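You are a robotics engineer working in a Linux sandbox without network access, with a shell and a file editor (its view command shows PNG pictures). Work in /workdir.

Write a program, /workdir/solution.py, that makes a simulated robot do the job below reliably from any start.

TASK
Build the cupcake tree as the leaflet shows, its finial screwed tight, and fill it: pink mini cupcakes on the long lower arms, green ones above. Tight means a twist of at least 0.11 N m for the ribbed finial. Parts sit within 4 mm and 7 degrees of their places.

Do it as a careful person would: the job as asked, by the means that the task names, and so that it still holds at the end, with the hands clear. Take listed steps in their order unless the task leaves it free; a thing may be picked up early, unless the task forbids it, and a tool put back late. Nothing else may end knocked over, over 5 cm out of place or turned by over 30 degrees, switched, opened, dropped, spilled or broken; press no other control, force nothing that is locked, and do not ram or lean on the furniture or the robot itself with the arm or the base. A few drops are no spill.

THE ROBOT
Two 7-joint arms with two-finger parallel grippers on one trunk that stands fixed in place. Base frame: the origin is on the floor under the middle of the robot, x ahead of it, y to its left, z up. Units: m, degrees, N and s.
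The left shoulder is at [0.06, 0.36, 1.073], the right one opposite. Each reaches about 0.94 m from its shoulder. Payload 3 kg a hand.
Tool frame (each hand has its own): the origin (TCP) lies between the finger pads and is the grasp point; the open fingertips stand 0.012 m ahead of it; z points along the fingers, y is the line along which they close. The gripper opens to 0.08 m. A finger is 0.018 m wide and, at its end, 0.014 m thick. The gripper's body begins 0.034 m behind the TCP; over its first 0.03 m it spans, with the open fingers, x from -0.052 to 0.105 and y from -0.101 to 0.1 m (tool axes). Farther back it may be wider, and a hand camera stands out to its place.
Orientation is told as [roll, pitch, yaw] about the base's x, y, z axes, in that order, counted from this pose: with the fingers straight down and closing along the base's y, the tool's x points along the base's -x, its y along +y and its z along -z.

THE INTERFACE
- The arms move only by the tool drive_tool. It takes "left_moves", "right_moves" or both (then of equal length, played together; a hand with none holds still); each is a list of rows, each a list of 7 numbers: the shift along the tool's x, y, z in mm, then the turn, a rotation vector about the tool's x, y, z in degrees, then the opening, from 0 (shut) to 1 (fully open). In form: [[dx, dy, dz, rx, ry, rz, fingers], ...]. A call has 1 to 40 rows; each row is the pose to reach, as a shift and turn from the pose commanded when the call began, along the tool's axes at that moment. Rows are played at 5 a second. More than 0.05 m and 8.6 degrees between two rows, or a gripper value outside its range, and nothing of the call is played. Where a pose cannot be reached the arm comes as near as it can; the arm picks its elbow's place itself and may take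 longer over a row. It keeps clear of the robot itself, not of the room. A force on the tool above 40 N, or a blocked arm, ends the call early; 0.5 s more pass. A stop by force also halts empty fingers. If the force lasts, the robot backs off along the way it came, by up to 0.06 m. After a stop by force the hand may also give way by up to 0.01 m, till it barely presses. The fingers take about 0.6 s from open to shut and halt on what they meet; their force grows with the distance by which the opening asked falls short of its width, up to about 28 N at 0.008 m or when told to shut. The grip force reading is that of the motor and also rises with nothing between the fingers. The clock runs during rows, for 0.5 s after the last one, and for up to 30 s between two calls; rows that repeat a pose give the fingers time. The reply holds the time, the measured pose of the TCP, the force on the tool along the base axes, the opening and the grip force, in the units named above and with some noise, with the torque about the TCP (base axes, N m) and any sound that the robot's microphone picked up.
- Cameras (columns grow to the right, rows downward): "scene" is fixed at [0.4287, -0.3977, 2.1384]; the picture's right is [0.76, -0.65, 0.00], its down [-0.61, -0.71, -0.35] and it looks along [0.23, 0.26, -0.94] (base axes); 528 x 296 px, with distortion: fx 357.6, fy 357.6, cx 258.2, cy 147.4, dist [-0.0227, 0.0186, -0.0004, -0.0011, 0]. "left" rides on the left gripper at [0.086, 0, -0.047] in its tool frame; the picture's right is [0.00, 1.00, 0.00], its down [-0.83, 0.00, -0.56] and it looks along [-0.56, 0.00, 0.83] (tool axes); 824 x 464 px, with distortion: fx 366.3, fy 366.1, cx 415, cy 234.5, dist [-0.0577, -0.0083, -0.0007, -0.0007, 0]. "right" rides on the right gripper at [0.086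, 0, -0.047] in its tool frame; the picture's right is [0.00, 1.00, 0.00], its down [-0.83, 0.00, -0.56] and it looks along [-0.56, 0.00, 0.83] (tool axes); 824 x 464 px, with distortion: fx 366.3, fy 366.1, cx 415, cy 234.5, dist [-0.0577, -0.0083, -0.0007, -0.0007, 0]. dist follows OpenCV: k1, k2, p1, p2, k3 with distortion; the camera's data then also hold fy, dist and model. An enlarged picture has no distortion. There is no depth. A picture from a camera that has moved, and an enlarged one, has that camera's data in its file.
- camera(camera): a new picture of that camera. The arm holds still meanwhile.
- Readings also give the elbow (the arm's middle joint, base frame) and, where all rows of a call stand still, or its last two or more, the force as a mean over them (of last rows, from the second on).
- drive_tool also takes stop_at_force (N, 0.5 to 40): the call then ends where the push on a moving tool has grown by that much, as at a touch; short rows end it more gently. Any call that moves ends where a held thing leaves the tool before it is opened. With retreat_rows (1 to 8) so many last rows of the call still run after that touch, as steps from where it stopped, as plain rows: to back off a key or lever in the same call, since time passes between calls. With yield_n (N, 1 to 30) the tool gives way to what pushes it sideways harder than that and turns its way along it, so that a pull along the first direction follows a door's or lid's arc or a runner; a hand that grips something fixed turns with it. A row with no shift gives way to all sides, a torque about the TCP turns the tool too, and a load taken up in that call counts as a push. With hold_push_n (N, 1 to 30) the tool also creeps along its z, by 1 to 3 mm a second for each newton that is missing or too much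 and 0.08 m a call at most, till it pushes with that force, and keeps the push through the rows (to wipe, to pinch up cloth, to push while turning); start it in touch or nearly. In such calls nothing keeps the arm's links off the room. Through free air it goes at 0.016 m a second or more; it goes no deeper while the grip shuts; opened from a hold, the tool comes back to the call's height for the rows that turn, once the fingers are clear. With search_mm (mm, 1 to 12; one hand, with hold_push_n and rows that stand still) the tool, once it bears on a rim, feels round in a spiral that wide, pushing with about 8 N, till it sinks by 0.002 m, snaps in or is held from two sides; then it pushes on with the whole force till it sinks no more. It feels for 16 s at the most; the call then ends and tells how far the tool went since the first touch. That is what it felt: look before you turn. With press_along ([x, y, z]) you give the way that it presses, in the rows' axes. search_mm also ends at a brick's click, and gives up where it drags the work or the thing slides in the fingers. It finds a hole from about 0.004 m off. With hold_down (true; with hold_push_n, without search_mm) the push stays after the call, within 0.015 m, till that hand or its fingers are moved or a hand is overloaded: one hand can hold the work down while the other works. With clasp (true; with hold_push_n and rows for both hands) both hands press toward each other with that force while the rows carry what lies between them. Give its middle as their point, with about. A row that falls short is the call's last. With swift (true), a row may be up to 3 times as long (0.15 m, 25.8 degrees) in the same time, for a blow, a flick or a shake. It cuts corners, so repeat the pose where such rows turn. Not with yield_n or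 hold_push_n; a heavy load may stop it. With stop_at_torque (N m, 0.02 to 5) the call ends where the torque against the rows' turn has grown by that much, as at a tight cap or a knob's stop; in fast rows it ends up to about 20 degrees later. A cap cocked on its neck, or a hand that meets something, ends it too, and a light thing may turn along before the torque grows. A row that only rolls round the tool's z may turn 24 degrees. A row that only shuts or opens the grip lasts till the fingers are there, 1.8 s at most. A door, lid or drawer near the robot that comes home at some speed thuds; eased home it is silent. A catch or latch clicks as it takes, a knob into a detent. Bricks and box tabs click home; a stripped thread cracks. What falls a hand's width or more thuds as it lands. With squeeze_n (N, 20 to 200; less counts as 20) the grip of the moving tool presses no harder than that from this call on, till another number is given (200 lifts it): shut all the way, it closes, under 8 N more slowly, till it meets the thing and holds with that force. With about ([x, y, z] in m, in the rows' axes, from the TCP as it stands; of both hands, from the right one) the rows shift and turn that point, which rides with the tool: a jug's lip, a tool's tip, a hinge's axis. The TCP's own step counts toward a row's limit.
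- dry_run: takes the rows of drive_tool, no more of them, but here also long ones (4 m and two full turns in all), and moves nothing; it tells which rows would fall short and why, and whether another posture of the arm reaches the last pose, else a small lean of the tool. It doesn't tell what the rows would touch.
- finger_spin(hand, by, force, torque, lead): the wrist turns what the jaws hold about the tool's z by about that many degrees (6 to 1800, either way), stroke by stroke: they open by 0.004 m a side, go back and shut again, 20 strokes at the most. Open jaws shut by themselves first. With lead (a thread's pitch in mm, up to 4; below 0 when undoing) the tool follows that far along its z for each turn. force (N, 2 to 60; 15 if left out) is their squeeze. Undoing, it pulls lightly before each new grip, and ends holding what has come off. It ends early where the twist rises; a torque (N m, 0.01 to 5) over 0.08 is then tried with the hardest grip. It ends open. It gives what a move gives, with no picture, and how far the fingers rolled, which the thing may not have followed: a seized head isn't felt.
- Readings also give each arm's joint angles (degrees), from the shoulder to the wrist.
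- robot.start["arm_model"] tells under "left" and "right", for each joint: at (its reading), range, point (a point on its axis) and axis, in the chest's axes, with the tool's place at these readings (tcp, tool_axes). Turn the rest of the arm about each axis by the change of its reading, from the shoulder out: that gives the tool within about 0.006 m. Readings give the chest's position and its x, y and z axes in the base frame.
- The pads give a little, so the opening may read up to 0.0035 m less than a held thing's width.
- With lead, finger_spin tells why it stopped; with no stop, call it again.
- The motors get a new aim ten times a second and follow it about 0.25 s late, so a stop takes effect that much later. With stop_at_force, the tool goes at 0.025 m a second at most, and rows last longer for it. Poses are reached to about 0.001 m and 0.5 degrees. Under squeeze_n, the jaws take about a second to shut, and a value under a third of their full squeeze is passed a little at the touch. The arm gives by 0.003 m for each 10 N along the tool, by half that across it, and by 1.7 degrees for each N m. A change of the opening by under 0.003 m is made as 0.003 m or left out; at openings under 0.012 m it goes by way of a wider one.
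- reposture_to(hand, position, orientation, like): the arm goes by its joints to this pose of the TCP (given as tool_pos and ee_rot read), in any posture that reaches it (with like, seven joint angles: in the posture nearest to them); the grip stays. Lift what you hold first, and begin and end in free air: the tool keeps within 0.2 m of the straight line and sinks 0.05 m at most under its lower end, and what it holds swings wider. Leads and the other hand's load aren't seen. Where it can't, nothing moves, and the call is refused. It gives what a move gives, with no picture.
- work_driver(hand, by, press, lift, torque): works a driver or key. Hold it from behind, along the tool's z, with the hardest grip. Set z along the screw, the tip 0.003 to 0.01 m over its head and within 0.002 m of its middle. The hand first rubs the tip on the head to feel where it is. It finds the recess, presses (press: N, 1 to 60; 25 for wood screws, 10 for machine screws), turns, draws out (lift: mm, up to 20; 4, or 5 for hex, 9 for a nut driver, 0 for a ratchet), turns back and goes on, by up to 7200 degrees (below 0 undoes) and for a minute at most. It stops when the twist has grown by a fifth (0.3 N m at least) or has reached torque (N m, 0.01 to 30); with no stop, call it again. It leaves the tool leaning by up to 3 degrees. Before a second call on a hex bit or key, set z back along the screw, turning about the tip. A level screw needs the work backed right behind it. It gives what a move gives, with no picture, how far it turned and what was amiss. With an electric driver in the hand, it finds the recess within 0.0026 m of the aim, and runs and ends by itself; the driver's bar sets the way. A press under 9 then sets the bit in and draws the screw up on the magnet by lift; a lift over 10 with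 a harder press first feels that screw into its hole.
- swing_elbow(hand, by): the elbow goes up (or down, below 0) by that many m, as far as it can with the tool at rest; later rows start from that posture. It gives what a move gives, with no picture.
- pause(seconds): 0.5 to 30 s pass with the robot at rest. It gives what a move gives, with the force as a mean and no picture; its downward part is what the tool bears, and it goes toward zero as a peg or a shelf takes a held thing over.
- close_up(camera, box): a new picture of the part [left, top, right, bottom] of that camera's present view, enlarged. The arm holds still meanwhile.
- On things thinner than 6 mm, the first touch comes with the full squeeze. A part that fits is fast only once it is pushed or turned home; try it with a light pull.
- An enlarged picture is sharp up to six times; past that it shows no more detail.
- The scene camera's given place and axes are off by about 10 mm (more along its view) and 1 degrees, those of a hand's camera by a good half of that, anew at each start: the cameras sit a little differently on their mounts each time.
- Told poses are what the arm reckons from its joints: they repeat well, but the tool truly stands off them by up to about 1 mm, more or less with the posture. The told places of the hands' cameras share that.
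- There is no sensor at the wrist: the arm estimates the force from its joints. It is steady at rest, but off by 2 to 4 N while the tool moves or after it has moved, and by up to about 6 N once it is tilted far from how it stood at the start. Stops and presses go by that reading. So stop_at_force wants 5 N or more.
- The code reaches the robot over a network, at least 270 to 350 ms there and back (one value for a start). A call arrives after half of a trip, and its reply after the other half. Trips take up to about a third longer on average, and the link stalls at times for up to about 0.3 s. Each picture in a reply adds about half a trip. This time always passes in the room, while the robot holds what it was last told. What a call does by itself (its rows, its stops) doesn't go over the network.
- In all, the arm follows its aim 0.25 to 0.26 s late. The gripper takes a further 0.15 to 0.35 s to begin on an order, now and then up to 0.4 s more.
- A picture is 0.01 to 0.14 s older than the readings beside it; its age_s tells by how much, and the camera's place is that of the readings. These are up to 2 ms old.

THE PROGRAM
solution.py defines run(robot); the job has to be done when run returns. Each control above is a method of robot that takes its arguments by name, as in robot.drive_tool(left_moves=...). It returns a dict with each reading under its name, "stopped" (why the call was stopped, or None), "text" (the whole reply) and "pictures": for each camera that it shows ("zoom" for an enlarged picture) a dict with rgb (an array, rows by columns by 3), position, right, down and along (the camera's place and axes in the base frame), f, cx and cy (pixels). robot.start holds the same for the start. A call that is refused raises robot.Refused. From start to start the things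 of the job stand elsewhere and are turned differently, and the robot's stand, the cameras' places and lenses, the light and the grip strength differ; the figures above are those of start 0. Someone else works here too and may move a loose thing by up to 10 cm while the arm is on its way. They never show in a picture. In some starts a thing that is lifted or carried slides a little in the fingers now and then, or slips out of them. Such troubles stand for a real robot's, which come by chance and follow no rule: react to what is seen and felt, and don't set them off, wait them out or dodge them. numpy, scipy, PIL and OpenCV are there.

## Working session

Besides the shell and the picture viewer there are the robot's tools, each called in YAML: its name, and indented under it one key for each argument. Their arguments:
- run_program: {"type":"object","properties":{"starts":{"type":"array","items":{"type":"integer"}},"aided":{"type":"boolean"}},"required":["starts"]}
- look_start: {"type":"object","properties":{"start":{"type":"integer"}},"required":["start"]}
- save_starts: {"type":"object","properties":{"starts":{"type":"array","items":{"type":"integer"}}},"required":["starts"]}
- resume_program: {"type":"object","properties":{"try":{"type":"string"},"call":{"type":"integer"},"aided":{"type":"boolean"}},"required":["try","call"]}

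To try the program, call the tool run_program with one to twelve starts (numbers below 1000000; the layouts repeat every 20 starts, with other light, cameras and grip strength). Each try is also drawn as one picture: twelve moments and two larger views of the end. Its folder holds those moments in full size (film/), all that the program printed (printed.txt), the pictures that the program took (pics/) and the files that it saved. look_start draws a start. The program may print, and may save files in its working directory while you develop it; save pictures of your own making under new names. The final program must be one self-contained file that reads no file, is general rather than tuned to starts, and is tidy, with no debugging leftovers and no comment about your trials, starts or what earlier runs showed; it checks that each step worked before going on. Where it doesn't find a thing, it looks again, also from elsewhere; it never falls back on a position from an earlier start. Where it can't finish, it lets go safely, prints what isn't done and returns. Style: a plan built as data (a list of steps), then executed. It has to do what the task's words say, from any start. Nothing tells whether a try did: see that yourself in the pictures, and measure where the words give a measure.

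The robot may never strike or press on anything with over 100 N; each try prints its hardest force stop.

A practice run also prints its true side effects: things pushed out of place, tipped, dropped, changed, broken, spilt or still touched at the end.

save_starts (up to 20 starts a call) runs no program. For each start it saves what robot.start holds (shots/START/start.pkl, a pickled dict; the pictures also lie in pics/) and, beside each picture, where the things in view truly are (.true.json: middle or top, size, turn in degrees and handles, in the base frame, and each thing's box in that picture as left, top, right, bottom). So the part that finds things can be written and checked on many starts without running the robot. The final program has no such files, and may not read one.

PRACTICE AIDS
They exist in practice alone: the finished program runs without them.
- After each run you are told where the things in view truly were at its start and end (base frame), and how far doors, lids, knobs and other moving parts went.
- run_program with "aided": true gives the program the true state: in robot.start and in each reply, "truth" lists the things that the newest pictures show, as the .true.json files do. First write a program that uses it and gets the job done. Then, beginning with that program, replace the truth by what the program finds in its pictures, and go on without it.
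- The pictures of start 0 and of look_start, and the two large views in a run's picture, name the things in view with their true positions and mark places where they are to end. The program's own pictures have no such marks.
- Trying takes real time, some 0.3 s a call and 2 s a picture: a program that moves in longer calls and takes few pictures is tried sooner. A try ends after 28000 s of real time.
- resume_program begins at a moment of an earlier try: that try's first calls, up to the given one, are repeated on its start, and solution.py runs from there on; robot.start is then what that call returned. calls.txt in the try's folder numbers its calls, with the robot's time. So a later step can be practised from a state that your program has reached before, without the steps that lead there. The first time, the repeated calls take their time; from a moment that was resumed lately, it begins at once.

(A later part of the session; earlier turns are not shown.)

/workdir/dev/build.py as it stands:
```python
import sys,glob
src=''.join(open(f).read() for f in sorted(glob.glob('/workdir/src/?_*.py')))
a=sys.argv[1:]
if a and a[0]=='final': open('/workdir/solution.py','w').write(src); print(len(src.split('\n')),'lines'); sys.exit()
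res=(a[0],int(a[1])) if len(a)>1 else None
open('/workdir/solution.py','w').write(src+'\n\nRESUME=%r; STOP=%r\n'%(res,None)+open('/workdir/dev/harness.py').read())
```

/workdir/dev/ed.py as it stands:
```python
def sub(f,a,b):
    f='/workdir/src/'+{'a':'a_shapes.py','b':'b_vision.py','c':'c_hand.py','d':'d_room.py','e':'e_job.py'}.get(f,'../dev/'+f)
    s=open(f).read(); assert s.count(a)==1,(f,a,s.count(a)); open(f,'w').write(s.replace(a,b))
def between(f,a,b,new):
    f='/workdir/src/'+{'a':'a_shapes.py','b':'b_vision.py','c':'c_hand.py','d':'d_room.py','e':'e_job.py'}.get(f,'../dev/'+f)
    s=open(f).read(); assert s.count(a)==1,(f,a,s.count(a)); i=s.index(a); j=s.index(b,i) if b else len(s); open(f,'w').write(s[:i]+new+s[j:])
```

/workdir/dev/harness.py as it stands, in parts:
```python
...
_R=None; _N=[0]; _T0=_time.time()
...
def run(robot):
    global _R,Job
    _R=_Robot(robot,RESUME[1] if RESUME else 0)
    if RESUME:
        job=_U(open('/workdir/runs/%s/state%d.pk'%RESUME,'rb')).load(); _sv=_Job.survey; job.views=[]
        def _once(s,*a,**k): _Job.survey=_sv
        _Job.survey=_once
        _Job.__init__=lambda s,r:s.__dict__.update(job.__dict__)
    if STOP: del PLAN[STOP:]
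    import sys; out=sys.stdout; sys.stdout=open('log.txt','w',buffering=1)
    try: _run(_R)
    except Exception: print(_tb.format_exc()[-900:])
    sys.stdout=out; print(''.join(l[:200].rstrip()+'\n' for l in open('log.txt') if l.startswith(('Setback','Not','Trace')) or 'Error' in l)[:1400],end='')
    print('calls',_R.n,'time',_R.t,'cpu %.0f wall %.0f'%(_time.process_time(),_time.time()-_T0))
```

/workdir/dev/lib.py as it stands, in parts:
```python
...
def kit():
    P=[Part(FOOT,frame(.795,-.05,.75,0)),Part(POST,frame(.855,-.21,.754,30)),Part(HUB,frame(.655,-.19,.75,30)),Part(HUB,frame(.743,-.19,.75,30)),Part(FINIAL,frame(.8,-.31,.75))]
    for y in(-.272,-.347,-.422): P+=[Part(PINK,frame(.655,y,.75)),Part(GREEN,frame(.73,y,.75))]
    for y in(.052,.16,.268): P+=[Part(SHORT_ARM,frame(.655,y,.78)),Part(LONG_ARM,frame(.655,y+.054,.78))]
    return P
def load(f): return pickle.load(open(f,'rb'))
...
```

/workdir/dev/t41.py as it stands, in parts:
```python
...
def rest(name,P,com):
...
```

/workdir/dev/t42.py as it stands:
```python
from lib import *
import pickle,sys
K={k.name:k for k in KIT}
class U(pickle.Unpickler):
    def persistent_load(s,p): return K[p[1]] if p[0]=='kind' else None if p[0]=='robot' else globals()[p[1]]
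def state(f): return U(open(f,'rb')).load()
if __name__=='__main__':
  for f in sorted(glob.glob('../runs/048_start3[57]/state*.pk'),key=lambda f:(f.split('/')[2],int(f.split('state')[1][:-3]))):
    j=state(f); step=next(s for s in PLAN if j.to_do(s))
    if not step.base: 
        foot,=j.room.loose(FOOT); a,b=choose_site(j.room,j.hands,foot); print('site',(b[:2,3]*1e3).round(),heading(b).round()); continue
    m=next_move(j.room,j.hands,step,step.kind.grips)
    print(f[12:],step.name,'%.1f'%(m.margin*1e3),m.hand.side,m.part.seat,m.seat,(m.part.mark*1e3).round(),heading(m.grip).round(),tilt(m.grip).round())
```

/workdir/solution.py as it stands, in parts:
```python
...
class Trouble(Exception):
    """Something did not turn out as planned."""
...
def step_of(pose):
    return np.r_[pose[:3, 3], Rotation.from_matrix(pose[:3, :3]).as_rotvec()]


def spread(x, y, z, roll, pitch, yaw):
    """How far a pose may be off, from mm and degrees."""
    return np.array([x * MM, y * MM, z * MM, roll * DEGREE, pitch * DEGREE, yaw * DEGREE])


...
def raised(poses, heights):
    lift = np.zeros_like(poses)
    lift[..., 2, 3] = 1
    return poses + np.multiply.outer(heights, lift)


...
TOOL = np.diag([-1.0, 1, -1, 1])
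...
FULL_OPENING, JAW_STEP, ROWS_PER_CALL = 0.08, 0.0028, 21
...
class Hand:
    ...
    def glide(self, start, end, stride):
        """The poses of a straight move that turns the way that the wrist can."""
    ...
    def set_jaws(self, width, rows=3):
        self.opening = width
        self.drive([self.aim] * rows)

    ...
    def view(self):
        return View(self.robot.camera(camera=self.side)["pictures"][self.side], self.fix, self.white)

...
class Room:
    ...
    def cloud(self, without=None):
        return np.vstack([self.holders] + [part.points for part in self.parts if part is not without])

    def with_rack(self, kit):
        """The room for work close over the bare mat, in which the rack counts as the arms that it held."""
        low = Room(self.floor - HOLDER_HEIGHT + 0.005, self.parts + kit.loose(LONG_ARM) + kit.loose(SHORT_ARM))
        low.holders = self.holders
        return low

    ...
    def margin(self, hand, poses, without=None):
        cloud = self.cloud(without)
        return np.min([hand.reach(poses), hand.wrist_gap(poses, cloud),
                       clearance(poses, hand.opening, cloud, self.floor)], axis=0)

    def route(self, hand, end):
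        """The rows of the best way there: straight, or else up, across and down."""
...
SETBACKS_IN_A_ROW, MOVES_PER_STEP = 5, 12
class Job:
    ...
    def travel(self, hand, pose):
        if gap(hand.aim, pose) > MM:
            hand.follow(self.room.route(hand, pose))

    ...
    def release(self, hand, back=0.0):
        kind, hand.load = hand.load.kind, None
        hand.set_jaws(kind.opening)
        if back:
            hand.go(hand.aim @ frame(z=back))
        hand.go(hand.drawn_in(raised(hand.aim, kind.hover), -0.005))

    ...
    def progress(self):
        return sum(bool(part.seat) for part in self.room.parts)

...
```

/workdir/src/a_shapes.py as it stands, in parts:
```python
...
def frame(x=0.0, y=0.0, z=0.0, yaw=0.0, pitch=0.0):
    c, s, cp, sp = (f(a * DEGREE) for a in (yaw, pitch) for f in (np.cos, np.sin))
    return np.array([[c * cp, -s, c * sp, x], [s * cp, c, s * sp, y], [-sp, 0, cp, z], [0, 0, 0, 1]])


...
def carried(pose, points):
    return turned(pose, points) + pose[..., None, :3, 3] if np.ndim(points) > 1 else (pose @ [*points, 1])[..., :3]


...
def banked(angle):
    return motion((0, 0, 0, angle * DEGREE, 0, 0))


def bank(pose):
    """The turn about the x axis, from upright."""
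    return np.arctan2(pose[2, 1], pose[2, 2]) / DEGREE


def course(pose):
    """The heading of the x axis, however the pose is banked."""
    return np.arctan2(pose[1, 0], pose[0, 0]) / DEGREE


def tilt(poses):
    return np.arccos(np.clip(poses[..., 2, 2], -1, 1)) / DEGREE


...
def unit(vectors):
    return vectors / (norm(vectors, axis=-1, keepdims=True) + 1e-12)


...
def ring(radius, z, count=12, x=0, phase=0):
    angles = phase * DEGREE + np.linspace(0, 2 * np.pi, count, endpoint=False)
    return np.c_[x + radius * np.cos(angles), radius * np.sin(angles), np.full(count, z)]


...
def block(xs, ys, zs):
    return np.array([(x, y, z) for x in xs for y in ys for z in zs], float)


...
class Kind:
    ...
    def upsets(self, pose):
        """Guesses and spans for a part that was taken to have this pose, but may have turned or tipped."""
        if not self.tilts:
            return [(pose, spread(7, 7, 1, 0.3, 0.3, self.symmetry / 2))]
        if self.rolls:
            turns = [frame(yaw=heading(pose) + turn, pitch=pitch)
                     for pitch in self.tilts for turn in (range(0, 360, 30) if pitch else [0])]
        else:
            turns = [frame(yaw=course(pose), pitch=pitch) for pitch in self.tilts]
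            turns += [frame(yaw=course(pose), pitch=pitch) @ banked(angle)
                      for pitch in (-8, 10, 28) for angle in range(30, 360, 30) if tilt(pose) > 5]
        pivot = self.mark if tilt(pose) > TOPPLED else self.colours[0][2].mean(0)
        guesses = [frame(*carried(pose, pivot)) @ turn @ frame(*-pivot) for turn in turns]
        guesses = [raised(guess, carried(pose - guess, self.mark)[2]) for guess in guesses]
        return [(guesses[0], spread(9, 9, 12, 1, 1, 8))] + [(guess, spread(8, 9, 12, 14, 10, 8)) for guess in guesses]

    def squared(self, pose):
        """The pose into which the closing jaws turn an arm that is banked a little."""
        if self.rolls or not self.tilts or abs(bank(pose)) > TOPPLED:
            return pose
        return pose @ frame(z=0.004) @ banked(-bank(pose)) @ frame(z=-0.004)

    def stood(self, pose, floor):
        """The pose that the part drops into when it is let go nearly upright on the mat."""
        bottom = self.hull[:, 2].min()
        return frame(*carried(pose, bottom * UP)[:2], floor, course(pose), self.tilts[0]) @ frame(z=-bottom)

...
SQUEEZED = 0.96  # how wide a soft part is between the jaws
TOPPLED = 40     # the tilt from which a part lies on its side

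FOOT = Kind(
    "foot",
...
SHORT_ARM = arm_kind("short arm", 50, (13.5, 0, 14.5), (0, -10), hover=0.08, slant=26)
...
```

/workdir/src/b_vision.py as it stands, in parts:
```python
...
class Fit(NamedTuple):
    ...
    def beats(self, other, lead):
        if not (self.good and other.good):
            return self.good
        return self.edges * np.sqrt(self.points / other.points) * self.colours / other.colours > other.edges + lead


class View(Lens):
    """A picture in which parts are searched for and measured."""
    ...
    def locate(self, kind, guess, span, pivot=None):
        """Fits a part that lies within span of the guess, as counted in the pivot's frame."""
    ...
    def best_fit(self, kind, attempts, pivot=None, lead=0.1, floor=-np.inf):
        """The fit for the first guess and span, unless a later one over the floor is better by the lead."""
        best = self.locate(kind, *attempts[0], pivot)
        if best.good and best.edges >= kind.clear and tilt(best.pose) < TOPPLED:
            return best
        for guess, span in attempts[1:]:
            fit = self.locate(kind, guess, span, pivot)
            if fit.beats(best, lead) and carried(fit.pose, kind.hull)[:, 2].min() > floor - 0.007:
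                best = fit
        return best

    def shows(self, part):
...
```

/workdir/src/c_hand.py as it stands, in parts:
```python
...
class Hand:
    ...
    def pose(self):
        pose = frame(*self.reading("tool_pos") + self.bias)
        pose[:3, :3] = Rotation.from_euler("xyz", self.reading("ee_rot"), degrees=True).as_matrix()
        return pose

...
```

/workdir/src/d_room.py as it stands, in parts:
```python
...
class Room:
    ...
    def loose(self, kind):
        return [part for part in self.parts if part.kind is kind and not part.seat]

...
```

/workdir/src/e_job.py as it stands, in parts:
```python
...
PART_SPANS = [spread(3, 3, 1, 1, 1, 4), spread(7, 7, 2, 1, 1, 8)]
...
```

View /workdir/runs/055_start40/317_short.jpg

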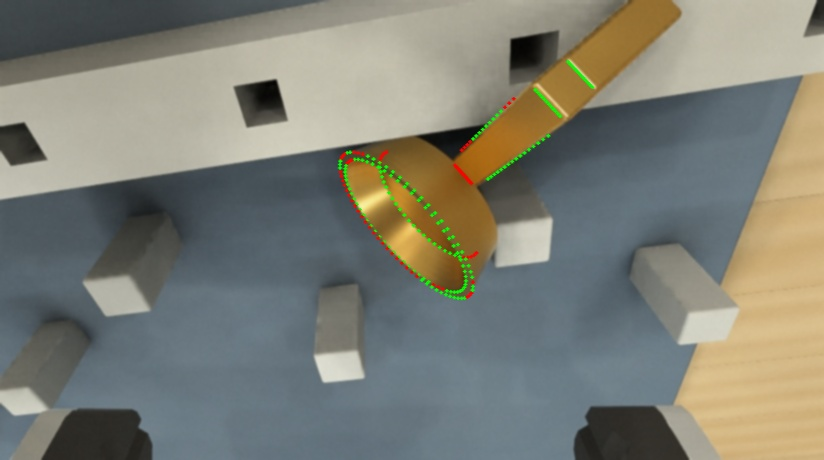

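```bash
cd /workdir/dev; cat > t48.py <<'E'
from t42 import *
j=state('../runs/055_start40/state323.pk'); p,=j.room.loose(SHORT_ARM)
print(p.pose.round(2),bank(p.pose),course(p.pose),np.degrees(np.arcsin(-p.pose[2,0])))
print([(q.kind.name,(q.pose[:3,3]*1e3).round()) for q in j.kit.parts if 'arm' in q.kind.name])
E
python3 t48.py; ls ../runs/055_start40/pics | tail -5
```

```text
[[ 0.69  0.68  0.23  0.65]
 [-0.27  0.54 -0.8   0.27]
 [-0.67  0.49  0.56  0.8 ]
 [ 0.    0.    0.    1.  ]] 41.18037616928696 -21.179980075492374 41.94936251094725
[('long arm', array([654., 213., 780.])), ('long arm', array([655., 321., 780.])), ('long arm', array([654., 104., 780.])), ('short arm', array([655., 267., 780.])), ('short arm', array([656., 159., 781.])), ('short arm', array([656.,  51., 781.]))]
388_left.png
390_right.json
390_right.png
393_zoom.json
393_zoom.png
```

```bash
cd /workdir/dev; cat > t49.py <<'E'
from lib import *
for L in (50,90):
    pts=np.vstack([ring(23.6,20.3,72,x=L),ring(19.5,8,72,x=L),block((-4,L-20),(-4,4),(0,8)),block((-4,4),(-4,4),(-24,0))])
    for mc in (2500,5000):
        vols=[(64*(L-16),((L-24)/2,0,4)),(64*24,(0,0,-12)),(mc,(L,0,12))]
        com=sum(v*np.array(c) for v,c in vols)/sum(v for v,_ in vols)
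        g=np.random.default_rng(0); out={}
        for _ in range(300):
            u=unit(g.normal(size=3))
            f=lambda u:((com-pts)@u).max()
            s=.1
            while s>2e-4:
                c=unit(u+g.normal(0,s,(300,3))); v=((com-pts)@c.T).max(0)
                if v.min()<f(u)-1e-6: u=c[v.argmin()]
                else: s/=2
            k=(int(round(-np.degrees(np.arcsin(u[0]))/3)*3),int(round(abs(np.degrees(np.arctan2(u[1],u[2])))/5)*5)); out.setdefault(k,[0,round(f(u),1)])[0]+=1
        print(L,com.round(1),sorted(out.items(),key=lambda x:-x[1][0])[:8])
E
python3 t49.py
```

```text
50 [24.7  0.   3.3] [((-21, 90), [161, np.float64(14.3)]), ((-21, 180), [65, np.float64(15.1)]), ((27, 0), [63, np.float64(15.4)]), ((-6, 70), [9, np.float64(14.8)]), ((-6, 75), [2, np.float64(14.9)])]
50 [31.9  0.   5.8] [((-6, 70), [133, np.float64(16.3)]), ((27, 0), [89, np.float64(14.5)]), ((0, 180), [77, np.float64(14.5)]), ((-21, 90), [1, np.float64(16.9)])]
90 [43.5  0.   3.5] [((-12, 90), [159, np.float64(13.8)]), ((-9, 180), [86, np.float64(12.6)]), ((18, 0), [55, np.float64(14.8)])]
90 [53.8  0.   5.4] [((-9, 180), [102, np.float64(12.5)]), ((18, 0), [78, np.float64(13.7)]), ((-12, 90), [62, np.float64(16.0)]), ((-3, 70), [58, np.float64(15.9)])]
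```

```bash
cd /workdir/dev; sed -n 1,40p t44.py; cat lib.py
```

```text
from t42 import *
for n in (216,218,250,252,284,286,318,321):
    d=load(glob.glob('../runs/048_start40/%d_short.pkl'%n)[0]); k=SHORT_ARM; v=View(d['pic'],d['fix'],d['white'])
    t=time.time(); A=[(d['guess'],s) for s in PART_SPANS]+k.upsets(d['guess']); x=v.best_fit(k,A,floor=.75)
    print(n,len(A),'guess course %.0f'%course(d['guess']),'fit e%.2f c%.2f'%x[1:3],(carried(x.pose,np.array([.035,0,-.0017]))*1e3).round(),'course %.0f bank %.0f tilt %.0f'%(course(x.pose),bank(x.pose),tilt(x.pose)),'%.1fs'%(time.time()-t))
    if x.edges>.6: P=x.pose
j=state('../runs/048_start40/state173.pk'); p=min(j.room.loose(SHORT_ARM),key=lambda p:p.mark[1]); p.pose=P
pickle.dump(P,open("/tmp/P40.pk","wb")); t=time.time(); r=plan_righting(j.room,j.kit,j.hands,p); print(time.time()-t)
def show(r,p):
    if r: h,g,s=r; print(h.side,'take',(p.pose@g)[:3,3]*1e3,'hd %.0f tilt %.0f'%(heading(p.pose@g),tilt(p.pose@g)),'put',(s@g)[:3,3]*1e3,'hd %.0f tilt %.0f'%(heading(s@g),tilt(s@g)),'part tilt %.0f'%tilt(s))
    else: print(None)
show(r,p)
j=state('../runs/048_start39/state374.pk'); p,=j.room.loose(PINK); t=time.time(); show(plan_righting(j.room,j.kit,j.hands,p),p); print(time.time()-t)
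o=sorted(j.room.parts,key=lambda o:norm(o.mark-p.mark))[1]; s=j.room.open_spots(j.kit,o); print(o.mark,s[:3]); o.pose=frame(*s[0]); show(plan_righting(j.room,j.kit,j.hands,p),p)
import sys,glob,pickle,time
def source(parts='abcdef'):
    return ''.join(open(f).read() for f in sorted(glob.glob('/workdir/src/?_*.py')) if f.split('/')[-1][0] in parts)
exec(compile(source('abcdef'),'solution','exec'))
np.set_printoptions(precision=2,suppress=True,linewidth=170)
def overlay(v,kind,pose,im=None,edges=None):
    im=np.clip(v.image,0,255).astype(np.uint8).copy() if im is None else im
    e=kind.edges[kind.edges[:,2]>=kind.sunk-1e-6] if edges is None else edges
    e=v.showing(e,pose); px,ac=v.trace(e,pose); t,ok=v.nearest_edges(px,ac,3)
    tol=max(1.0,0.25*MM*v.scale(carried(pose,kind.mark)))
    for p,q,o in zip(px,t,ok):
        if abs(p).max()<2000: cv2.circle(im,(int(p[0]*16),int(p[1]*16)),18,(0,255,0) if o>0.3 and norm(p-q)<tol else (255,0,0),-1,cv2.LINE_AA,4)
    return im
def kit():
    P=[Part(FOOT,frame(.795,-.05,.75,0)),Part(POST,frame(.855,-.21,.754,30)),Part(HUB,frame(.655,-.19,.75,30)),Part(HUB,frame(.743,-.19,.75,30)),Part(FINIAL,frame(.8,-.31,.75))]
    for y in(-.272,-.347,-.422): P+=[Part(PINK,frame(.655,y,.75)),Part(GREEN,frame(.73,y,.75))]
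    for y in(.052,.16,.268): P+=[Part(SHORT_ARM,frame(.655,y,.78)),Part(LONG_ARM,frame(.655,y+.054,.78))]
    return P
def load(f): return pickle.load(open(f,'rb'))
def classes(v):
    C=dict(mat=(60,80,140),pale=(255,255,255),pink=(255,0,255),green=(0,255,0),wood=(120,70,30),paper=(255,0,0),brass=(255,220,0))
    im=np.zeros(v.image.shape,np.uint8)
    for k,m in v.masks.items(): im[m]=C[k]
    return im
def picture(f):
    import json
    p=json.load(open(f[:-4]+'.json')); p['rgb']=cv2.imread(f)[...,::-1].copy(); return p
```

```bash
cd /workdir/dev; cat > t50.py <<'E'
from t42 import *
F=[f'../runs/054_start40/{n}_short.pkl' for n in (221,227,289,315,343)]+[f'../runs/055_start40/{n}_short.pkl' for n in (316,324,331,345)]+[f'../runs/048_start40/{n}_short.pkl' for n in (216,218,250,252)]
for f in F:
    d=load(f); k=SHORT_ARM; v=View(d['pic'],d['fix'],d['white'])
    t=time.time(); A=[(d['guess'],s) for s in PART_SPANS]+k.upsets(d['guess']); x=v.best_fit(k,A,floor=.75)
    c=carried(x.pose,np.array([.035,0,-.0017])); T=[t for t in d['truth'] if 'short' in t['name']]
    T=min(T,key=lambda t:norm(c-t['centre'])) if T else dict(centre=c,tilt=-1)
    print(f[8:],len(A),'e%.2f c%.2f'%x[1:3],'err',((c-T['centre'])*1e3).round(1),'course %.0f bank %.0f pitch %.0f tilt %.0f/%d'%(course(x.pose),bank(x.pose),-np.degrees(np.arcsin(x.pose[2,0])),tilt(x.pose),T['tilt']),'%.1fs'%(time.time()-t))
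E
python3 t50.py; cat > /tmp/e.py <<'E'
from ed import *
sub('a','''                      for pitch in (-8, 10, 28) for angle in range(30, 360, 30) if tilt(pose) > 5]''',
'''                      for pitch in (-14, 5, 24, 43) for angle in range(30, 360, 30) if tilt(pose) > 5]''')
between('a','    def squared(','    def stood(','''    def squared(self, pose):
        """The pose in which a banked arm is gripped: the hand follows a third of the bank, the jaws undo the rest."""
        if self.rolls or not self.tilts or abs(bank(pose)) > STEEPEST_BANK:
            return pose
        return pose @ frame(z=0.004) @ banked(-2 / 3 * bank(pose)) @ frame(z=-0.004)

''')
sub('a','''TOPPLED = 40     # the tilt from which a part lies on its side
''','''TOPPLED = 40     # the tilt from which a part lies on its side
STEEPEST_BANK = 58  # of an arm that is still gripped by its bar
''')
sub('b','''            if fit.beats(best, lead) and carried(fit.pose, kind.hull)[:, 2].min() > floor - 0.007:
                best = fit
''','''            if fit.beats(best, lead) and carried(fit.pose, kind.hull)[:, 2].min() > floor - 0.007:
                again = self.locate(kind, fit.pose, span, pivot)
                best = again if again.beats(fit, 0) else fit
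''')
E
PYTHONPATH=. python3 /tmp/e.py; echo; python3 t50.py
```

```text
054_start40/221_short.pkl 41 e0.92 c1.00 err [ 0.3 -0.4 -0.3] course -180 bank -16 pitch 47 tilt 50/50 6.7s
054_start40/227_short.pkl 41 e0.62 c0.88 err [-0.   0.1  0.7] course -180 bank -16 pitch 48 tilt 50/50 6.7s
054_start40/289_short.pkl 41 e0.64 c0.92 err [-1.  -0.1  2.8] course -44 bank -2 pitch 48 tilt 48/48 6.0s
054_start40/315_short.pkl 41 e0.62 c0.88 err [-0.2  0.1  1.4] course -44 bank -0 pitch 48 tilt 48/48 6.1s
054_start40/343_short.pkl 41 e0.60 c0.92 err [-0.6  0.6  2.1] course -44 bank -1 pitch 48 tilt 48/48 6.1s
055_start40/316_short.pkl 41 e0.77 c0.96 err [ 0.7 -0.5  0.2] course -21 bank 41 pitch 42 tilt 56/56 5.8s
055_start40/324_short.pkl 41 e0.61 c0.92 err [-0.5 -0.1  1.2] course -21 bank 41 pitch 42 tilt 56/56 5.7s
055_start40/331_short.pkl 41 e0.65 c0.92 err [-0.7  0.1  1.2] course -21 bank 41 pitch 42 tilt 56/56 5.8s
055_start40/345_short.pkl 41 e0.50 c0.92 err [ 0.1 -0.3  0.6] course -21 bank 41 pitch 42 tilt 56/56 5.9s
048_start40/216_short.pkl 41 e0.51 c0.76 err [0. 0. 0.] course 21 bank 176 pitch -1 tilt 176/-1 6.0s
048_start40/218_short.pkl 41 e0.57 c0.56 err [0. 0. 0.] course 15 bank 179 pitch -2 tilt 178/-1 6.1s
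048_start40/250_short.pkl 41 e0.66 c1.00 err [0. 0. 0.] course 21 bank 177 pitch 0 tilt 177/-1 6.4s
048_start40/252_short.pkl 41 e0.61 c0.88 err [0. 0. 0.] course 21 bank 178 pitch -1 tilt 178/-1 6.2s

054_start40/221_short.pkl 52 e0.92 c1.00 err [ 0.3 -0.4 -0.3] course -180 bank -16 pitch 47 tilt 50/50 7.6s
054_start40/227_short.pkl 52 e0.62 c0.88 err [-0.   0.1  0.7] course -180 bank -16 pitch 48 tilt 50/50 7.6s
054_start40/289_short.pkl 52 e0.64 c0.92 err [-1.  -0.1  2.8] course -44 bank -2 pitch 48 tilt 48/48 7.8s
054_start40/315_short.pkl 52 e0.62 c0.88 err [-0.2  0.1  1.4] course -44 bank -0 pitch 48 tilt 48/48 7.6s
054_start40/343_short.pkl 52 e0.60 c0.92 err [-0.6  0.6  2.1] course -44 bank -1 pitch 48 tilt 48/48 8.2s
055_start40/316_short.pkl 52 e0.77 c0.96 err [ 0.7 -0.5  0.2] course -21 bank 41 pitch 42 tilt 56/56 8.1s
055_start40/324_short.pkl 52 e0.61 c0.92 err [-0.5 -0.1  1.2] course -21 bank 41 pitch 42 tilt 56/56 7.3s
055_start40/331_short.pkl 52 e0.65 c0.92 err [-0.7  0.1  1.2] course -21 bank 41 pitch 42 tilt 56/56 7.0s
055_start40/345_short.pkl 52 e0.63 c0.92 err [-0.3 -0.1  1.2] course -20 bank 40 pitch 41 tilt 55/56 7.2s
048_start40/216_short.pkl 52 e0.59 c0.72 err [0. 0. 0.] course 23 bank 180 pitch -2 tilt 178/-1 7.2s
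048_start40/218_short.pkl 52 e0.57 c0.56 err [0. 0. 0.] course 17 bank -180 pitch -2 tilt 178/-1 7.1s
048_start40/250_short.pkl 52 e0.66 c1.00 err [0. 0. 0.] course 21 bank 177 pitch 0 tilt 177/-1 7.3s
048_start40/252_short.pkl 52 e0.59 c0.88 err [0. 0. 0.] course 21 bank 178 pitch -2 tilt 178/-1 7.5s
```

```bash
cd /workdir/dev; cat > /tmp/e.py <<'E'
from ed import *
sub('a','''for pitch in (-14, 5, 24, 43) for angle''','''for pitch in (-12, 10, 32) for angle''')
sub('b','''                again = self.locate(kind, fit.pose, span, pivot)
                best = again if again.beats(fit, 0) else fit
''','''                best = fit
''')
E
PYTHONPATH=. python3 /tmp/e.py; python3 t50.py; cat > mixed.py <<'E'

# fault injection: each arm slips in its first lift or is tumbled onto the mat
_carry=Job.carry; _go=Hand.go; SETBACKS_IN_A_ROW=5; _done={}; _J=[None]; _G=[None]
_pn0=Job.place_next
def _pn1(job,step):
    _J[0]=job
    if _G[0] is None: _G[0]=np.random.default_rng(int(job.hands[0].optics['rgb'].sum())+SEED)
    return _pn0(job,step)
Job.place_next=_pn1
def _mode(h):
    job=_J[0]
    if not job or not h.load or h.load.kind.name.split()[-1] not in DROPS: return None
    return _done.setdefault(job.progress(),'slip' if _G[0].random()<SLIPS else 'tumble')
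def _fallen(): return [(t['name'][:5],t['centre'],t['yaw'],t['tilt']) for t in _R.truth if t['tilt']>6]
def _go2(h,pose,stride=0.02):
    if stride==0.012 and _mode(h)=='slip':
        _g=_G[0]; _done[_J[0].progress()]=None; poses=h.glide(h.aim,pose,stride)+[pose]; k=_g.integers(2,min(6,len(poses))); w=h.width+.004
        rows=[[*step_of(TOOL@inv(h.aim)@p@TOOL)/spread(1,1,1,1,1,1),(w if i>=k else 0)/FULL_OPENING] for i,p in enumerate(poses)]
        h.readings=h.robot.drive_tool(**{h.side+'_moves':np.array(rows).tolist()}); h.aim=h.pose; h.set_jaws(0.0); h.view()
        print('Note slip #%d'%_R.n,k,_fallen()); raise Trouble('injected')
    _go(h,pose,stride)
Hand.go=_go2
def _c(job,h,seat,depth,stop):
    part=h.load
    if _mode(h)=='tumble':
        _g=_G[0]; _done[job.progress()]=None; low=job.room.with_rack(job.kit)
        for _ in range(3000):
            spot=np.r_[_g.uniform(*AREA),job.room.floor+_g.uniform(.09,.13)]
            pose=frame(*spot,_g.uniform(-180,180))@banked(_g.choice((-1,1))*_g.uniform(*BANK))
            if cKDTree(job.room.cloud(part)[:,:2]).query(spot[:2])[0]>.04 and low.margin(h,raised(pose,np.array([0,.055])),part).min()>.01:
                try: job.room.route(h,pose); break
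                except Trouble: pass
        else: return _carry(job,h,seat,depth,stop)
        job.travel(h,pose); job.release(h); job.travel(h,h.home); job.travel(h,frame(.66,.22*h.sign,1.05,pitch=12)); h.view()
        print('Note tumbled #%d'%_R.n,(spot*1000).round(),round(bank(pose)),_fallen()); raise Trouble('injected')
    _carry(job,h,seat,depth,stop)
Job.carry=_c
E
cd ..; sed -i "s/)\[:1400\],end='')/)[:2000],end='')/" dev/harness.py; python3 dev/build.py; echo "STOP=6; SEED=1; DROPS={'arm'}; SLIPS=.4; AREA=((.72,.08),(.84,.3)); BANK=(65,88)" >> solution.py; cat dev/mixed.py >> solution.py
```

```text
054_start40/221_short.pkl 41 e0.92 c1.00 err [ 0.3 -0.4 -0.3] course -180 bank -16 pitch 47 tilt 50/50 6.3s
054_start40/227_short.pkl 41 e0.62 c0.88 err [-0.   0.1  0.7] course -180 bank -16 pitch 48 tilt 50/50 6.2s
054_start40/289_short.pkl 41 e0.64 c0.92 err [-1.  -0.1  2.8] course -44 bank -2 pitch 48 tilt 48/48 6.3s
054_start40/315_short.pkl 41 e0.62 c0.88 err [-0.2  0.1  1.4] course -44 bank -0 pitch 48 tilt 48/48 6.2s
054_start40/343_short.pkl 41 e0.60 c0.92 err [-0.6  0.6  2.1] course -44 bank -1 pitch 48 tilt 48/48 6.0s
055_start40/316_short.pkl 41 e0.77 c0.96 err [ 0.7 -0.5  0.2] course -21 bank 41 pitch 42 tilt 56/56 5.8s
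055_start40/324_short.pkl 41 e0.61 c0.92 err [-0.5 -0.1  1.2] course -21 bank 41 pitch 42 tilt 56/56 5.2s
055_start40/331_short.pkl 41 e0.65 c0.92 err [-0.7  0.1  1.2] course -21 bank 41 pitch 42 tilt 56/56 5.2s
055_start40/345_short.pkl 41 e0.50 c0.92 err [ 0.1 -0.3  0.6] course -21 bank 41 pitch 42 tilt 56/56 5.3s
048_start40/216_short.pkl 41 e0.58 c0.72 err [0. 0. 0.] course 23 bank 179 pitch -2 tilt 178/-1 5.7s
048_start40/218_short.pkl 41 e0.58 c0.56 err [0. 0. 0.] course 15 bank 179 pitch -2 tilt 178/-1 5.8s
048_start40/250_short.pkl 41 e0.67 c1.00 err [0. 0. 0.] course 21 bank 177 pitch 0 tilt 177/-1 5.8s
048_start40/252_short.pkl 41 e0.54 c0.88 err [0. 0. 0.] course 22 bank 178 pitch -1 tilt 178/-1 6.1s
```

run_program:
  starts: [3,8]
  aided: true

```text
start 3: the program ran to its end; ended at 618 s after 321 calls; force stops 0; side effects: none; picture: runs/056_start3/film.png
truly, at the start (base frame, m): cupcake tree foot middle [0.795, -0.05, 0.77], turned -60.0 degrees; six-sided post middle [0.855, -0.21, 0.858], turned -90.0 degrees; arm hub middle [0.655, -0.19, 0.79], turned -90.0 degrees; long cup arm middle [0.71, 0.322, 0.778], turned 0.0 degrees; pink mini cupcake middle [0.655, -0.272, 0.774], turned -90.0 degrees; long cup arm middle [0.71, 0.214, 0.778], turned 0.0 degrees; pink mini cupcake middle [0.655, -0.347, 0.774], turned -90.0 degrees; long cup arm middle [0.71, 0.106, 0.778], turned 0.0 degrees; pink mini cupcake middle [0.655, -0.422, 0.774], turned -90.0 degrees; arm hub middle [0.743, -0.19, 0.79], turned -90.0 degrees; short cup arm middle [0.69, 0.268, 0.778], turned 0.0 degrees; green mini cupcake middle [0.73, -0.272, 0.774], turned -90.0 degrees; short cup arm middle [0.69, 0.16, 0.778], turned 0.0 degrees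; green mini cupcake middle [0.73, -0.347, 0.774], turned -90.0 degrees; short cup arm middle [0.69, 0.052, 0.778], turned 0.0 degrees; green mini cupcake middle [0.73, -0.422, 0.774], turned -90.0 degrees
truly, at the end (base frame, m): cupcake tree foot middle [0.751, -0.048, 0.77], turned -40.0 degrees; six-sided post middle [0.751, -0.048, 0.866], turned -100.0 degrees; arm hub middle [0.751, -0.049, 0.836], turned -39.0 degrees; long cup arm middle [0.68, -0.075, 0.873], turned -159.0 degrees; pink mini cupcake middle [0.655, -0.272, 0.774], turned -90.0 degrees; long cup arm middle [0.763, 0.026, 0.873], turned 80.0 degrees; pink mini cupcake middle [0.655, -0.347, 0.774], turned -90.0 degrees; long cup arm middle [0.809, -0.097, 0.873], turned -39.0 degrees; pink mini cupcake middle [0.655, -0.422, 0.774], turned -90.0 degrees; arm hub middle [0.743, -0.191, 0.79], turned -90.0 degrees; short cup arm middle [0.69, 0.268, 0.778], turned 0.0 degrees; green mini cupcake middle [0.73, -0.272, 0.774], turned -90.0 degrees; short cup arm middle [0.69, 0.16, 0.778], turned 0.0 degrees; green mini cupcake middle [0.73, -0.347, 0.774], turned -90.0 degrees; short cup arm middle [0.69, 0.052, 0.778], turned 0.0 degrees; green mini cupcake middle [0.73, -0.422, 0.774], turned -90.0 degrees
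Note slip #128 3 [('long ', [0.712, 0.321, 0.784], -1.0, 9)]
Setback: injected
Note tumbled #178 [785. 299. 880.] 68 [('long ', [0.832, 0.296, 0.758], 168.0, 15)]
Setback: injected
Setback: the hub has slid too far in the right hand
Setback: the hub has slid too far in the right hand
Setback: the hub has slid too far in the right hand
Setback: the hub has slid too far in the right hand
Setback: the hub has slid too far in the right hand
Not done: upper hub, short arms
calls 321 time 617.6 cpu 100 wall 999

start 8: the program ran to its end; ended at 358 s after 187 calls; force stops 0; side effects: none; picture: runs/056_start8/film.png
truly, at the start (base frame, m): cupcake tree foot middle [0.795, -0.05, 0.77], turned -60.0 degrees; six-sided post middle [0.855, -0.21, 0.858], turned -90.0 degrees; arm hub middle [0.655, -0.19, 0.79], turned -90.0 degrees; long cup arm middle [0.71, 0.322, 0.778], turned 0.0 degrees; pink mini cupcake middle [0.655, -0.272, 0.774], turned -90.0 degrees; long cup arm middle [0.71, 0.214, 0.778], turned 0.0 degrees; pink mini cupcake middle [0.655, -0.347, 0.774], turned -90.0 degrees; long cup arm middle [0.71, 0.106, 0.778], turned 0.0 degrees; pink mini cupcake middle [0.655, -0.422, 0.774], turned -90.0 degrees; arm hub middle [0.743, -0.19, 0.79], turned -90.0 degrees; short cup arm middle [0.69, 0.268, 0.778], turned 0.0 degrees; green mini cupcake middle [0.73, -0.272, 0.774], turned -90.0 degrees; short cup arm middle [0.69, 0.16, 0.778], turned 0.0 degrees; green mini cupcake middle [0.73, -0.347, 0.774], turned -90.0 degrees; short cup arm middle [0.69, 0.052, 0.778], turned 0.0 degrees; green mini cupcake middle [0.73, -0.422, 0.774], turned -90.0 degrees
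truly, at the end (base frame, m): cupcake tree foot middle [0.751, -0.062, 0.77], turned -35.0 degrees; six-sided post middle [0.751, -0.062, 0.866], turned -95.0 degrees; arm hub middle [0.654, -0.19, 0.79], turned -90.0 degrees; long cup arm middle [0.71, 0.322, 0.778], turned 0.0 degrees; pink mini cupcake middle [0.655, -0.272, 0.774], turned -90.0 degrees; long cup arm middle [0.71, 0.214, 0.778], turned 0.0 degrees; pink mini cupcake middle [0.655, -0.347, 0.774], turned -90.0 degrees; long cup arm middle [0.71, 0.106, 0.778], turned 0.0 degrees; pink mini cupcake middle [0.655, -0.422, 0.774], turned -90.0 degrees; arm hub middle [0.742, -0.19, 0.79], turned -90.0 degrees; short cup arm middle [0.69, 0.268, 0.778], turned 0.0 degrees; green mini cupcake middle [0.73, -0.272, 0.774], turned -90.0 degrees; short cup arm middle [0.69, 0.16, 0.778], turned 0.0 degrees; green mini cupcake middle [0.73, -0.347, 0.774], turned -90.0 degrees; short cup arm middle [0.69, 0.052, 0.778], turned 0.0 degrees; green mini cupcake middle [0.73, -0.422, 0.774], turned -90.0 degrees
Setback: the hub has slid too far in the right hand
Setback: the hub has slid too far in the right hand
Setback: the hub has slid too far in the right hand
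Setback: the hub has slid too far in the right hand
Setback: the hub has slid too far in the right hand
Not done: lower hub, long arms, upper hub, short arms
calls 187 time 357.4 cpu 72 wall 633
```

```bash
cd /workdir; sed -n '/== lower hub/,$p' runs/056_start8/log.txt | cut -c1-200 | head -24; echo; sed -n '/== long arms/,$p' runs/056_start3/log.txt | grep -v "truth new\|BAD" | cut -c1-170 | head -70
```

```text
== lower hub call 74 t 169
  #77 post e0.72 c0.68 moved [-0.3  0.4  0.1  0.   0.2  0.5] err [ 0.32 -0.5   1.23] yaw -0.3 (true tilt 0) 
  pick right hub [ 654.72 -190.64  750.83] yaw 15 lean 0
  #79 hub e0.97 c1.00 moved [ 0.  -0.7 -0.1 -0.   0.1 -0. ] err [ 0.12 -0.01  0.78] yaw -0.3 (true tilt 0) 
  #82 feel 8 N False off [ 0.07 -0.04  0.78] F [-0.5  0.   0.7] J7 12 model 1
  holds w 0.0559 f 22.5 J [ -2.  27.  19. 112. -12.  43.   9.]
  #85 hub held e0.84 c0.86 moved [ 0.   0.3  0.2 -0.4  0.4  0.1] err [ 0.39 -0.15  1.2 ] yaw -0.1 (true tilt 1) 
Setback: the hub has slid too far in the right hand
  #85 holds_load True
  #87 hub held e0.83 c0.86 moved [ 0.   0.2  0.2 -0.4  0.3  0.1] err [0.23 0.15 1.  ] yaw -0.1 (true tilt 1) 
  #89 drive_tool F [-0.4, 0.4, 1.1] w 0.0559 stopped in row 3 (right hand): the force on the tool changed by as much as was asked; the commanded pose now l
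  #89 feel 6 N True off [-0.14 -0.45  7.88] F [-0.4  0.4  1.1] J7 11 model 1
  survey floor 0.7512 17 [('hub', 655, -190, 751, 150), ('hub', 742, -191, 752, 30), ('pin', 655, -273, 751, -109), ('pin', 654, -422, 752, 8), ('pin', 655, -350, 750, 88), ('gre', 732, -274, 752, 59)
== lower hub call 94 t 200
  #98 post e0.72 c0.68 moved [ 0.1 -0.3  0.1 -0.1  0.  -0.2] err [ 0.18 -0.36  1.3 ] yaw -0.5 (true tilt 0) 
  pick right hub [ 741.97 -191.08  752.02] yaw 15 lean 0
  #100 hub e0.99 c1.00 moved [-0.5 -1.2 -1.3 -0.1  0.1 -0.2] err [ 0.15 -0.24  0.72] yaw -0.2 (true tilt 0) 
  #105 feel 8 N False off [-0.18  0.72  0.04] F [-2.5 -0.5 -0.1] J7 8 model -1
  holds w 0.0559 f 22.0 J [  0.  40.  17.  89. -14.  52.   7.]
  #108 hub held e0.89 c0.84 moved [-0.   0.7  0.2 -0.3 -0.5  0.1] err [0.56 0.47 0.91] yaw -0.2 (true tilt 1) 
Setback: the hub has slid too far in the right hand
  #108 holds_load True
  #110 hub held e0.87 c0.86 moved [-0.   0.7  0.2 -0.3 -0.5  0. ] err [0.39 0.13 0.69] yaw -0.2 (true tilt 1) 
  #113 drive_tool F [-0.7, 1.2, -0.9] w 0.0559 stopped in row 3 (right hand): the force on the tool changed by as much as was asked; the commanded pose now l

== long arms call 94 t 201
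  #97 hub e0.85 c1.00 moved [0.  0.4 0.1 0.  0.3 0.1] err [0.03 0.27 0.43] yaw 0.4 (true tilt 0) 
  pick right long arm [654.87 104.72 780.77] yaw -180 lean 0
  #99 long arm e1.00 c1.00 moved [-0.2  1.  -0.2  0.1  0.  -0.1] err [-0.38  0.05  0.92] yaw 0.1 (true tilt 0) 
  #104 feel 8 N False off [-0.09 -0.54  0.12] F [-0.8 -1.1  0.2] J7 -133 model -144
  holds w 0.0073 f 26.9 J [  18.   71.   39.   48.  -39.   71. -132.]
  #107 long arm held e0.89 c1.00 moved [-0.4  0.2  0.5 -0.  -0.1 -0.3] err [-0.1   0.26  0.26] yaw -0.2 (true tilt 0) 
  #109 long arm held e0.89 c1.00 moved [-0.4  0.2  0.6 -0.1 -0.2 -0.4] err [0.04 0.39 0.95] yaw -0.2 (true tilt 0) 
  #111 drive_tool F [0.5, -0.2, -0.4] w 0.0073 stopped in row 2 (right hand): the force on the tool changed by as much as was asked; the commanded pose now l
  #111 feel 6 N True off [ 0.49 -0.62  8.13] F [ 0.5 -0.2 -0.4] J7 -110 model -121
  #114 long arm e1.00 c1.00 moved [ 0.5 -1.  -2.   0.   1.2 -0.2] err [0.15 0.12 0.35] yaw 0.3 (true tilt 2) 
== long arms call 113 t 237
  #117 hub e0.77 c0.96 moved [ 0.4  0.8 -0.8 -0.1  0.4 -0.1] err [ 0.57  0.72 -0.35] yaw 0.3 (true tilt 0) 
  pick left long arm [653.45 321.2  781.3 ] yaw 180 lean -5
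  #120 long arm e0.87 c1.00 moved [ 1.8  1.5 -1.1  0.2 -0.2  0.3] err [0.3  0.5  0.47] yaw 0.2 (true tilt 0) 
  #124 feel 8 N False off [ 0.32 -0.12 -0.05] F [ 0.9 -0.3  1. ] J7 -145 model -176
Note slip #128 3 [('long ', [0.712, 0.321, 0.784], -1.0, 9)]
Setback: injected
  #128 holds_load False
  survey floor 0.7504 17 [('hub', 743, -191, 750, 150), ('pin', 655, -273, 749, -105), ('pin', 656, -350, 750, -85), ('pin', 655, -423, 751, -22), ('gre', 730, -423, 751,
== long arms call 134 t 280
  #138 hub e0.78 c0.96 moved [ 0.1  0.2 -0.2  0.   0.  -0.1] err [ 0.8   0.78 -0.51] yaw 0.2 (true tilt 0) 
  pick left long arm [655.29 322.26 779.9 ] yaw -180 lean -5
  #141 long arm e0.98 c1.00 moved [ 5.2 -1.2 -0.4  0.5  9.2 -0.8] err [0.39 0.96 0.01] yaw 0.4 (true tilt 9) 
  #142 long arm e0.99 c1.00 moved [ 0.1 -0.1 -0.   0.3  0.  -0. ] err [ 0.47  0.9  -0.01] yaw 0.4 (true tilt 9) 
  #146 feel 8 N False off [ 0.28  0.23 -0.02] F [0.2 1.1 1.5] J7 -149 model -177
  holds w 0.0073 f 27.6 J [ -42.   63.   63.   87.  -53.   80. -150.]
  #149 long arm held e0.82 c1.00 moved [ 0.5 -0.   0.3 -0.7 -0.   0.1] err [ 0.81 -0.13  0.01] yaw -0.6 (true tilt 9) 
  #153 long arm held e0.87 c1.00 moved [ 0.5 -0.   0.3 -0.7 -0.1  0. ] err [0.7  0.63 0.28] yaw 0.3 (true tilt 0) 
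  #155 drive_tool F [0.6, 0.4, 0.2] w 0.0073 stopped in row 2 (left hand): the force on the tool changed by as much as was asked; the commanded pose now li
  #155 feel 6 N True off [ 0.13 -0.39  7.8 ] F [0.6 0.4 0.2] J7 72 model 55
  #158 long arm e0.90 c1.00 moved [ 1.1  0.9 -2.   0.1  1.2  0.4] err [ 0.42  0.48 -0.01] yaw -0.4 (true tilt 2) 
== long arms call 157 t 326
  #161 hub e0.69 c0.92 moved [-0.  -0.9 -0.2  0.4 -0.1  0.5] err [ 0.47  0.3  -0.73] yaw -0.4 (true tilt 0) 
  pick left long arm [652.88 213.97 780.88] yaw 180 lean -5
  #163 long arm e0.88 c1.00 moved [ 2.5  0.7 -0.8  0.2 -0.2  0.3] err [0.43 0.54 0.3 ] yaw 0.3 (true tilt 0) 
  #168 feel 8 N False off [-0.32 -0.17  0.01] F [ 0.2  0.4 -0.1] J7 -136 model -167
  holds w 0.0073 f 27.1 J [ -36.   61.   62.   94.  -56.   67. -138.]
  #171 long arm held e0.84 c1.00 moved [ 0.3  0.3  0.6 -0.1 -0.1 -0.3] err [ 0.97  0.04 -0.46] yaw -0.0 (true tilt 0) 
  #174 ['heard: thud']
Note tumbled #178 [785. 299. 880.] 68 [('long ', [0.832, 0.296, 0.758], 168.0, 15)]
Setback: injected
  survey floor 0.7504 17 [('hub', 743, -191, 750, 150), ('pin', 655, -273, 749, -105), ('pin', 656, -350, 750, -85), ('pin', 655, -423, 751, -22), ('gre', 730, -423, 751,
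  #188 long arm e0.60 c1.00 moved [-12.6   0.8 -22.9  -2.1   9.6   0.8] err [-5.26  1.2   2.55] yaw 1.0 (true tilt 15) 
  #189 long arm e0.90 c1.00 moved [-4.  -1.2 -7.9  0.9  6.1  0.3] err [ 1.49  0.87 -0.5 ] yaw 0.9 (true tilt 15) 
  #191 long arm e0.91 c1.00 moved [ 0.  -0.1  0.1  0.2 -0.1 -0.6] err [ 1.34  0.55 -0.5 ] yaw 0.3 (true tilt 15) 
== long arms call 190 t 396
  #193 hub e0.66 c0.92 moved [-0.1 -0.1 -0.3  0.1  0.   0. ] err [ 0.35  0.32 -1.05] yaw -0.4 (true tilt 0) 
  pick left long arm [884.84 285.92 773.69] yaw -12 lean 5
  #195 long arm e0.92 c1.00 moved [-0.  -0.1  0.3  0.2 -0.1  0.5] err [ 1.29  0.87 -0.26] yaw 0.7 (true tilt 15) 
  #199 feel 8 N False off [-0.04  0.18  0.13] F [ 0.8 -0.3  1.3] J7 -3 model -7
  holds w 0.0073 f 26.6 J [-2. 55.  9. 74. -9. 41. -3.]
  #202 long arm held e0.87 c1.00 moved [-0.1  0.6  0.3 -0.9  0.1 -0.2] err [0.52 0.53 0.24] yaw -0.5 (true tilt 15) 
  #204 long arm held e0.95 c1.00 moved [-0.1  0.5  0.3 -0.9  0.1 -0.2] err [0.53 1.12 0.16] yaw -0.3 (true tilt 2) 
  #208 drive_tool F [-0.7, 1.1, -1.4] w 0.0073 stopped in row 1 (left hand): the force on the tool changed by as much as was asked; the commanded pose now li
  #208 feel 6 N True off [ 1.27 -0.29 28.28] F [-0.7  1.1 -1.4] J7 -63 model -74
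  #209 drive_tool F [0.1, 2.4, 0.8] w 0.0073 stopped in row 2 (left hand): the force on the tool changed by as much as was asked; the commanded pose now li
  #209 feel 9 N True off [-0.55  0.54  7.19] F [0.1 2.4 0.8] J7 -63 model -74
  #212 long arm e0.95 c1.00 moved [ 0.7 -1.1 -1.8  0.1  1.  -0.1] err [ 1.78  1.1  -0.11] yaw 0.6 (true tilt 1) 
== upper hub call 211 t 431
  #215 hub e0.51 c0.92 moved [-0.7 -0.3  0.9  0.2 -0.2 -0.1] err [-0.19  1.55 -0.19] yaw -0.5 (true tilt 0) 
  pick right hub [ 742.63 -190.72  750.35] yaw 80 lean 0
  #217 hub e0.96 c1.00 moved [ 0.6  0.7 -0.1  0.  -0.1  0. ] err [-0.08  0.25  0.25] yaw -0.1 (true tilt 0) 
  #222 feel 8 N False off [ 0.85  0.39 -0.12] F [1.7 0.2 0.7] J7 -45 model -66
  holds w 0.0568 f 26.8 J [-18.  48.  42.  88. -36.  58. -46.]
  #225 hub held e0.94 c1.00 moved [-0.1 -0.4  0.5  0.5  0.   0. ] err [-0.68 -0.21  0.29] yaw -0.1 (true tilt 1) 
Setback: the hub has slid too far in the right hand
  #225 holds_load True
  #227 hub held e0.93 c1.00 moved [-0.1 -0.4  0.5  0.5  0.   0. ] err [-0.71  0.41  0.4 ] yaw -0.1 (true tilt 1) 
  #230 drive_tool F [0.5, 0.5, 1.7] w 0.0568 stopped in row 3 (right hand): the force on the tool changed by as much as was asked; the commanded pose now l
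```

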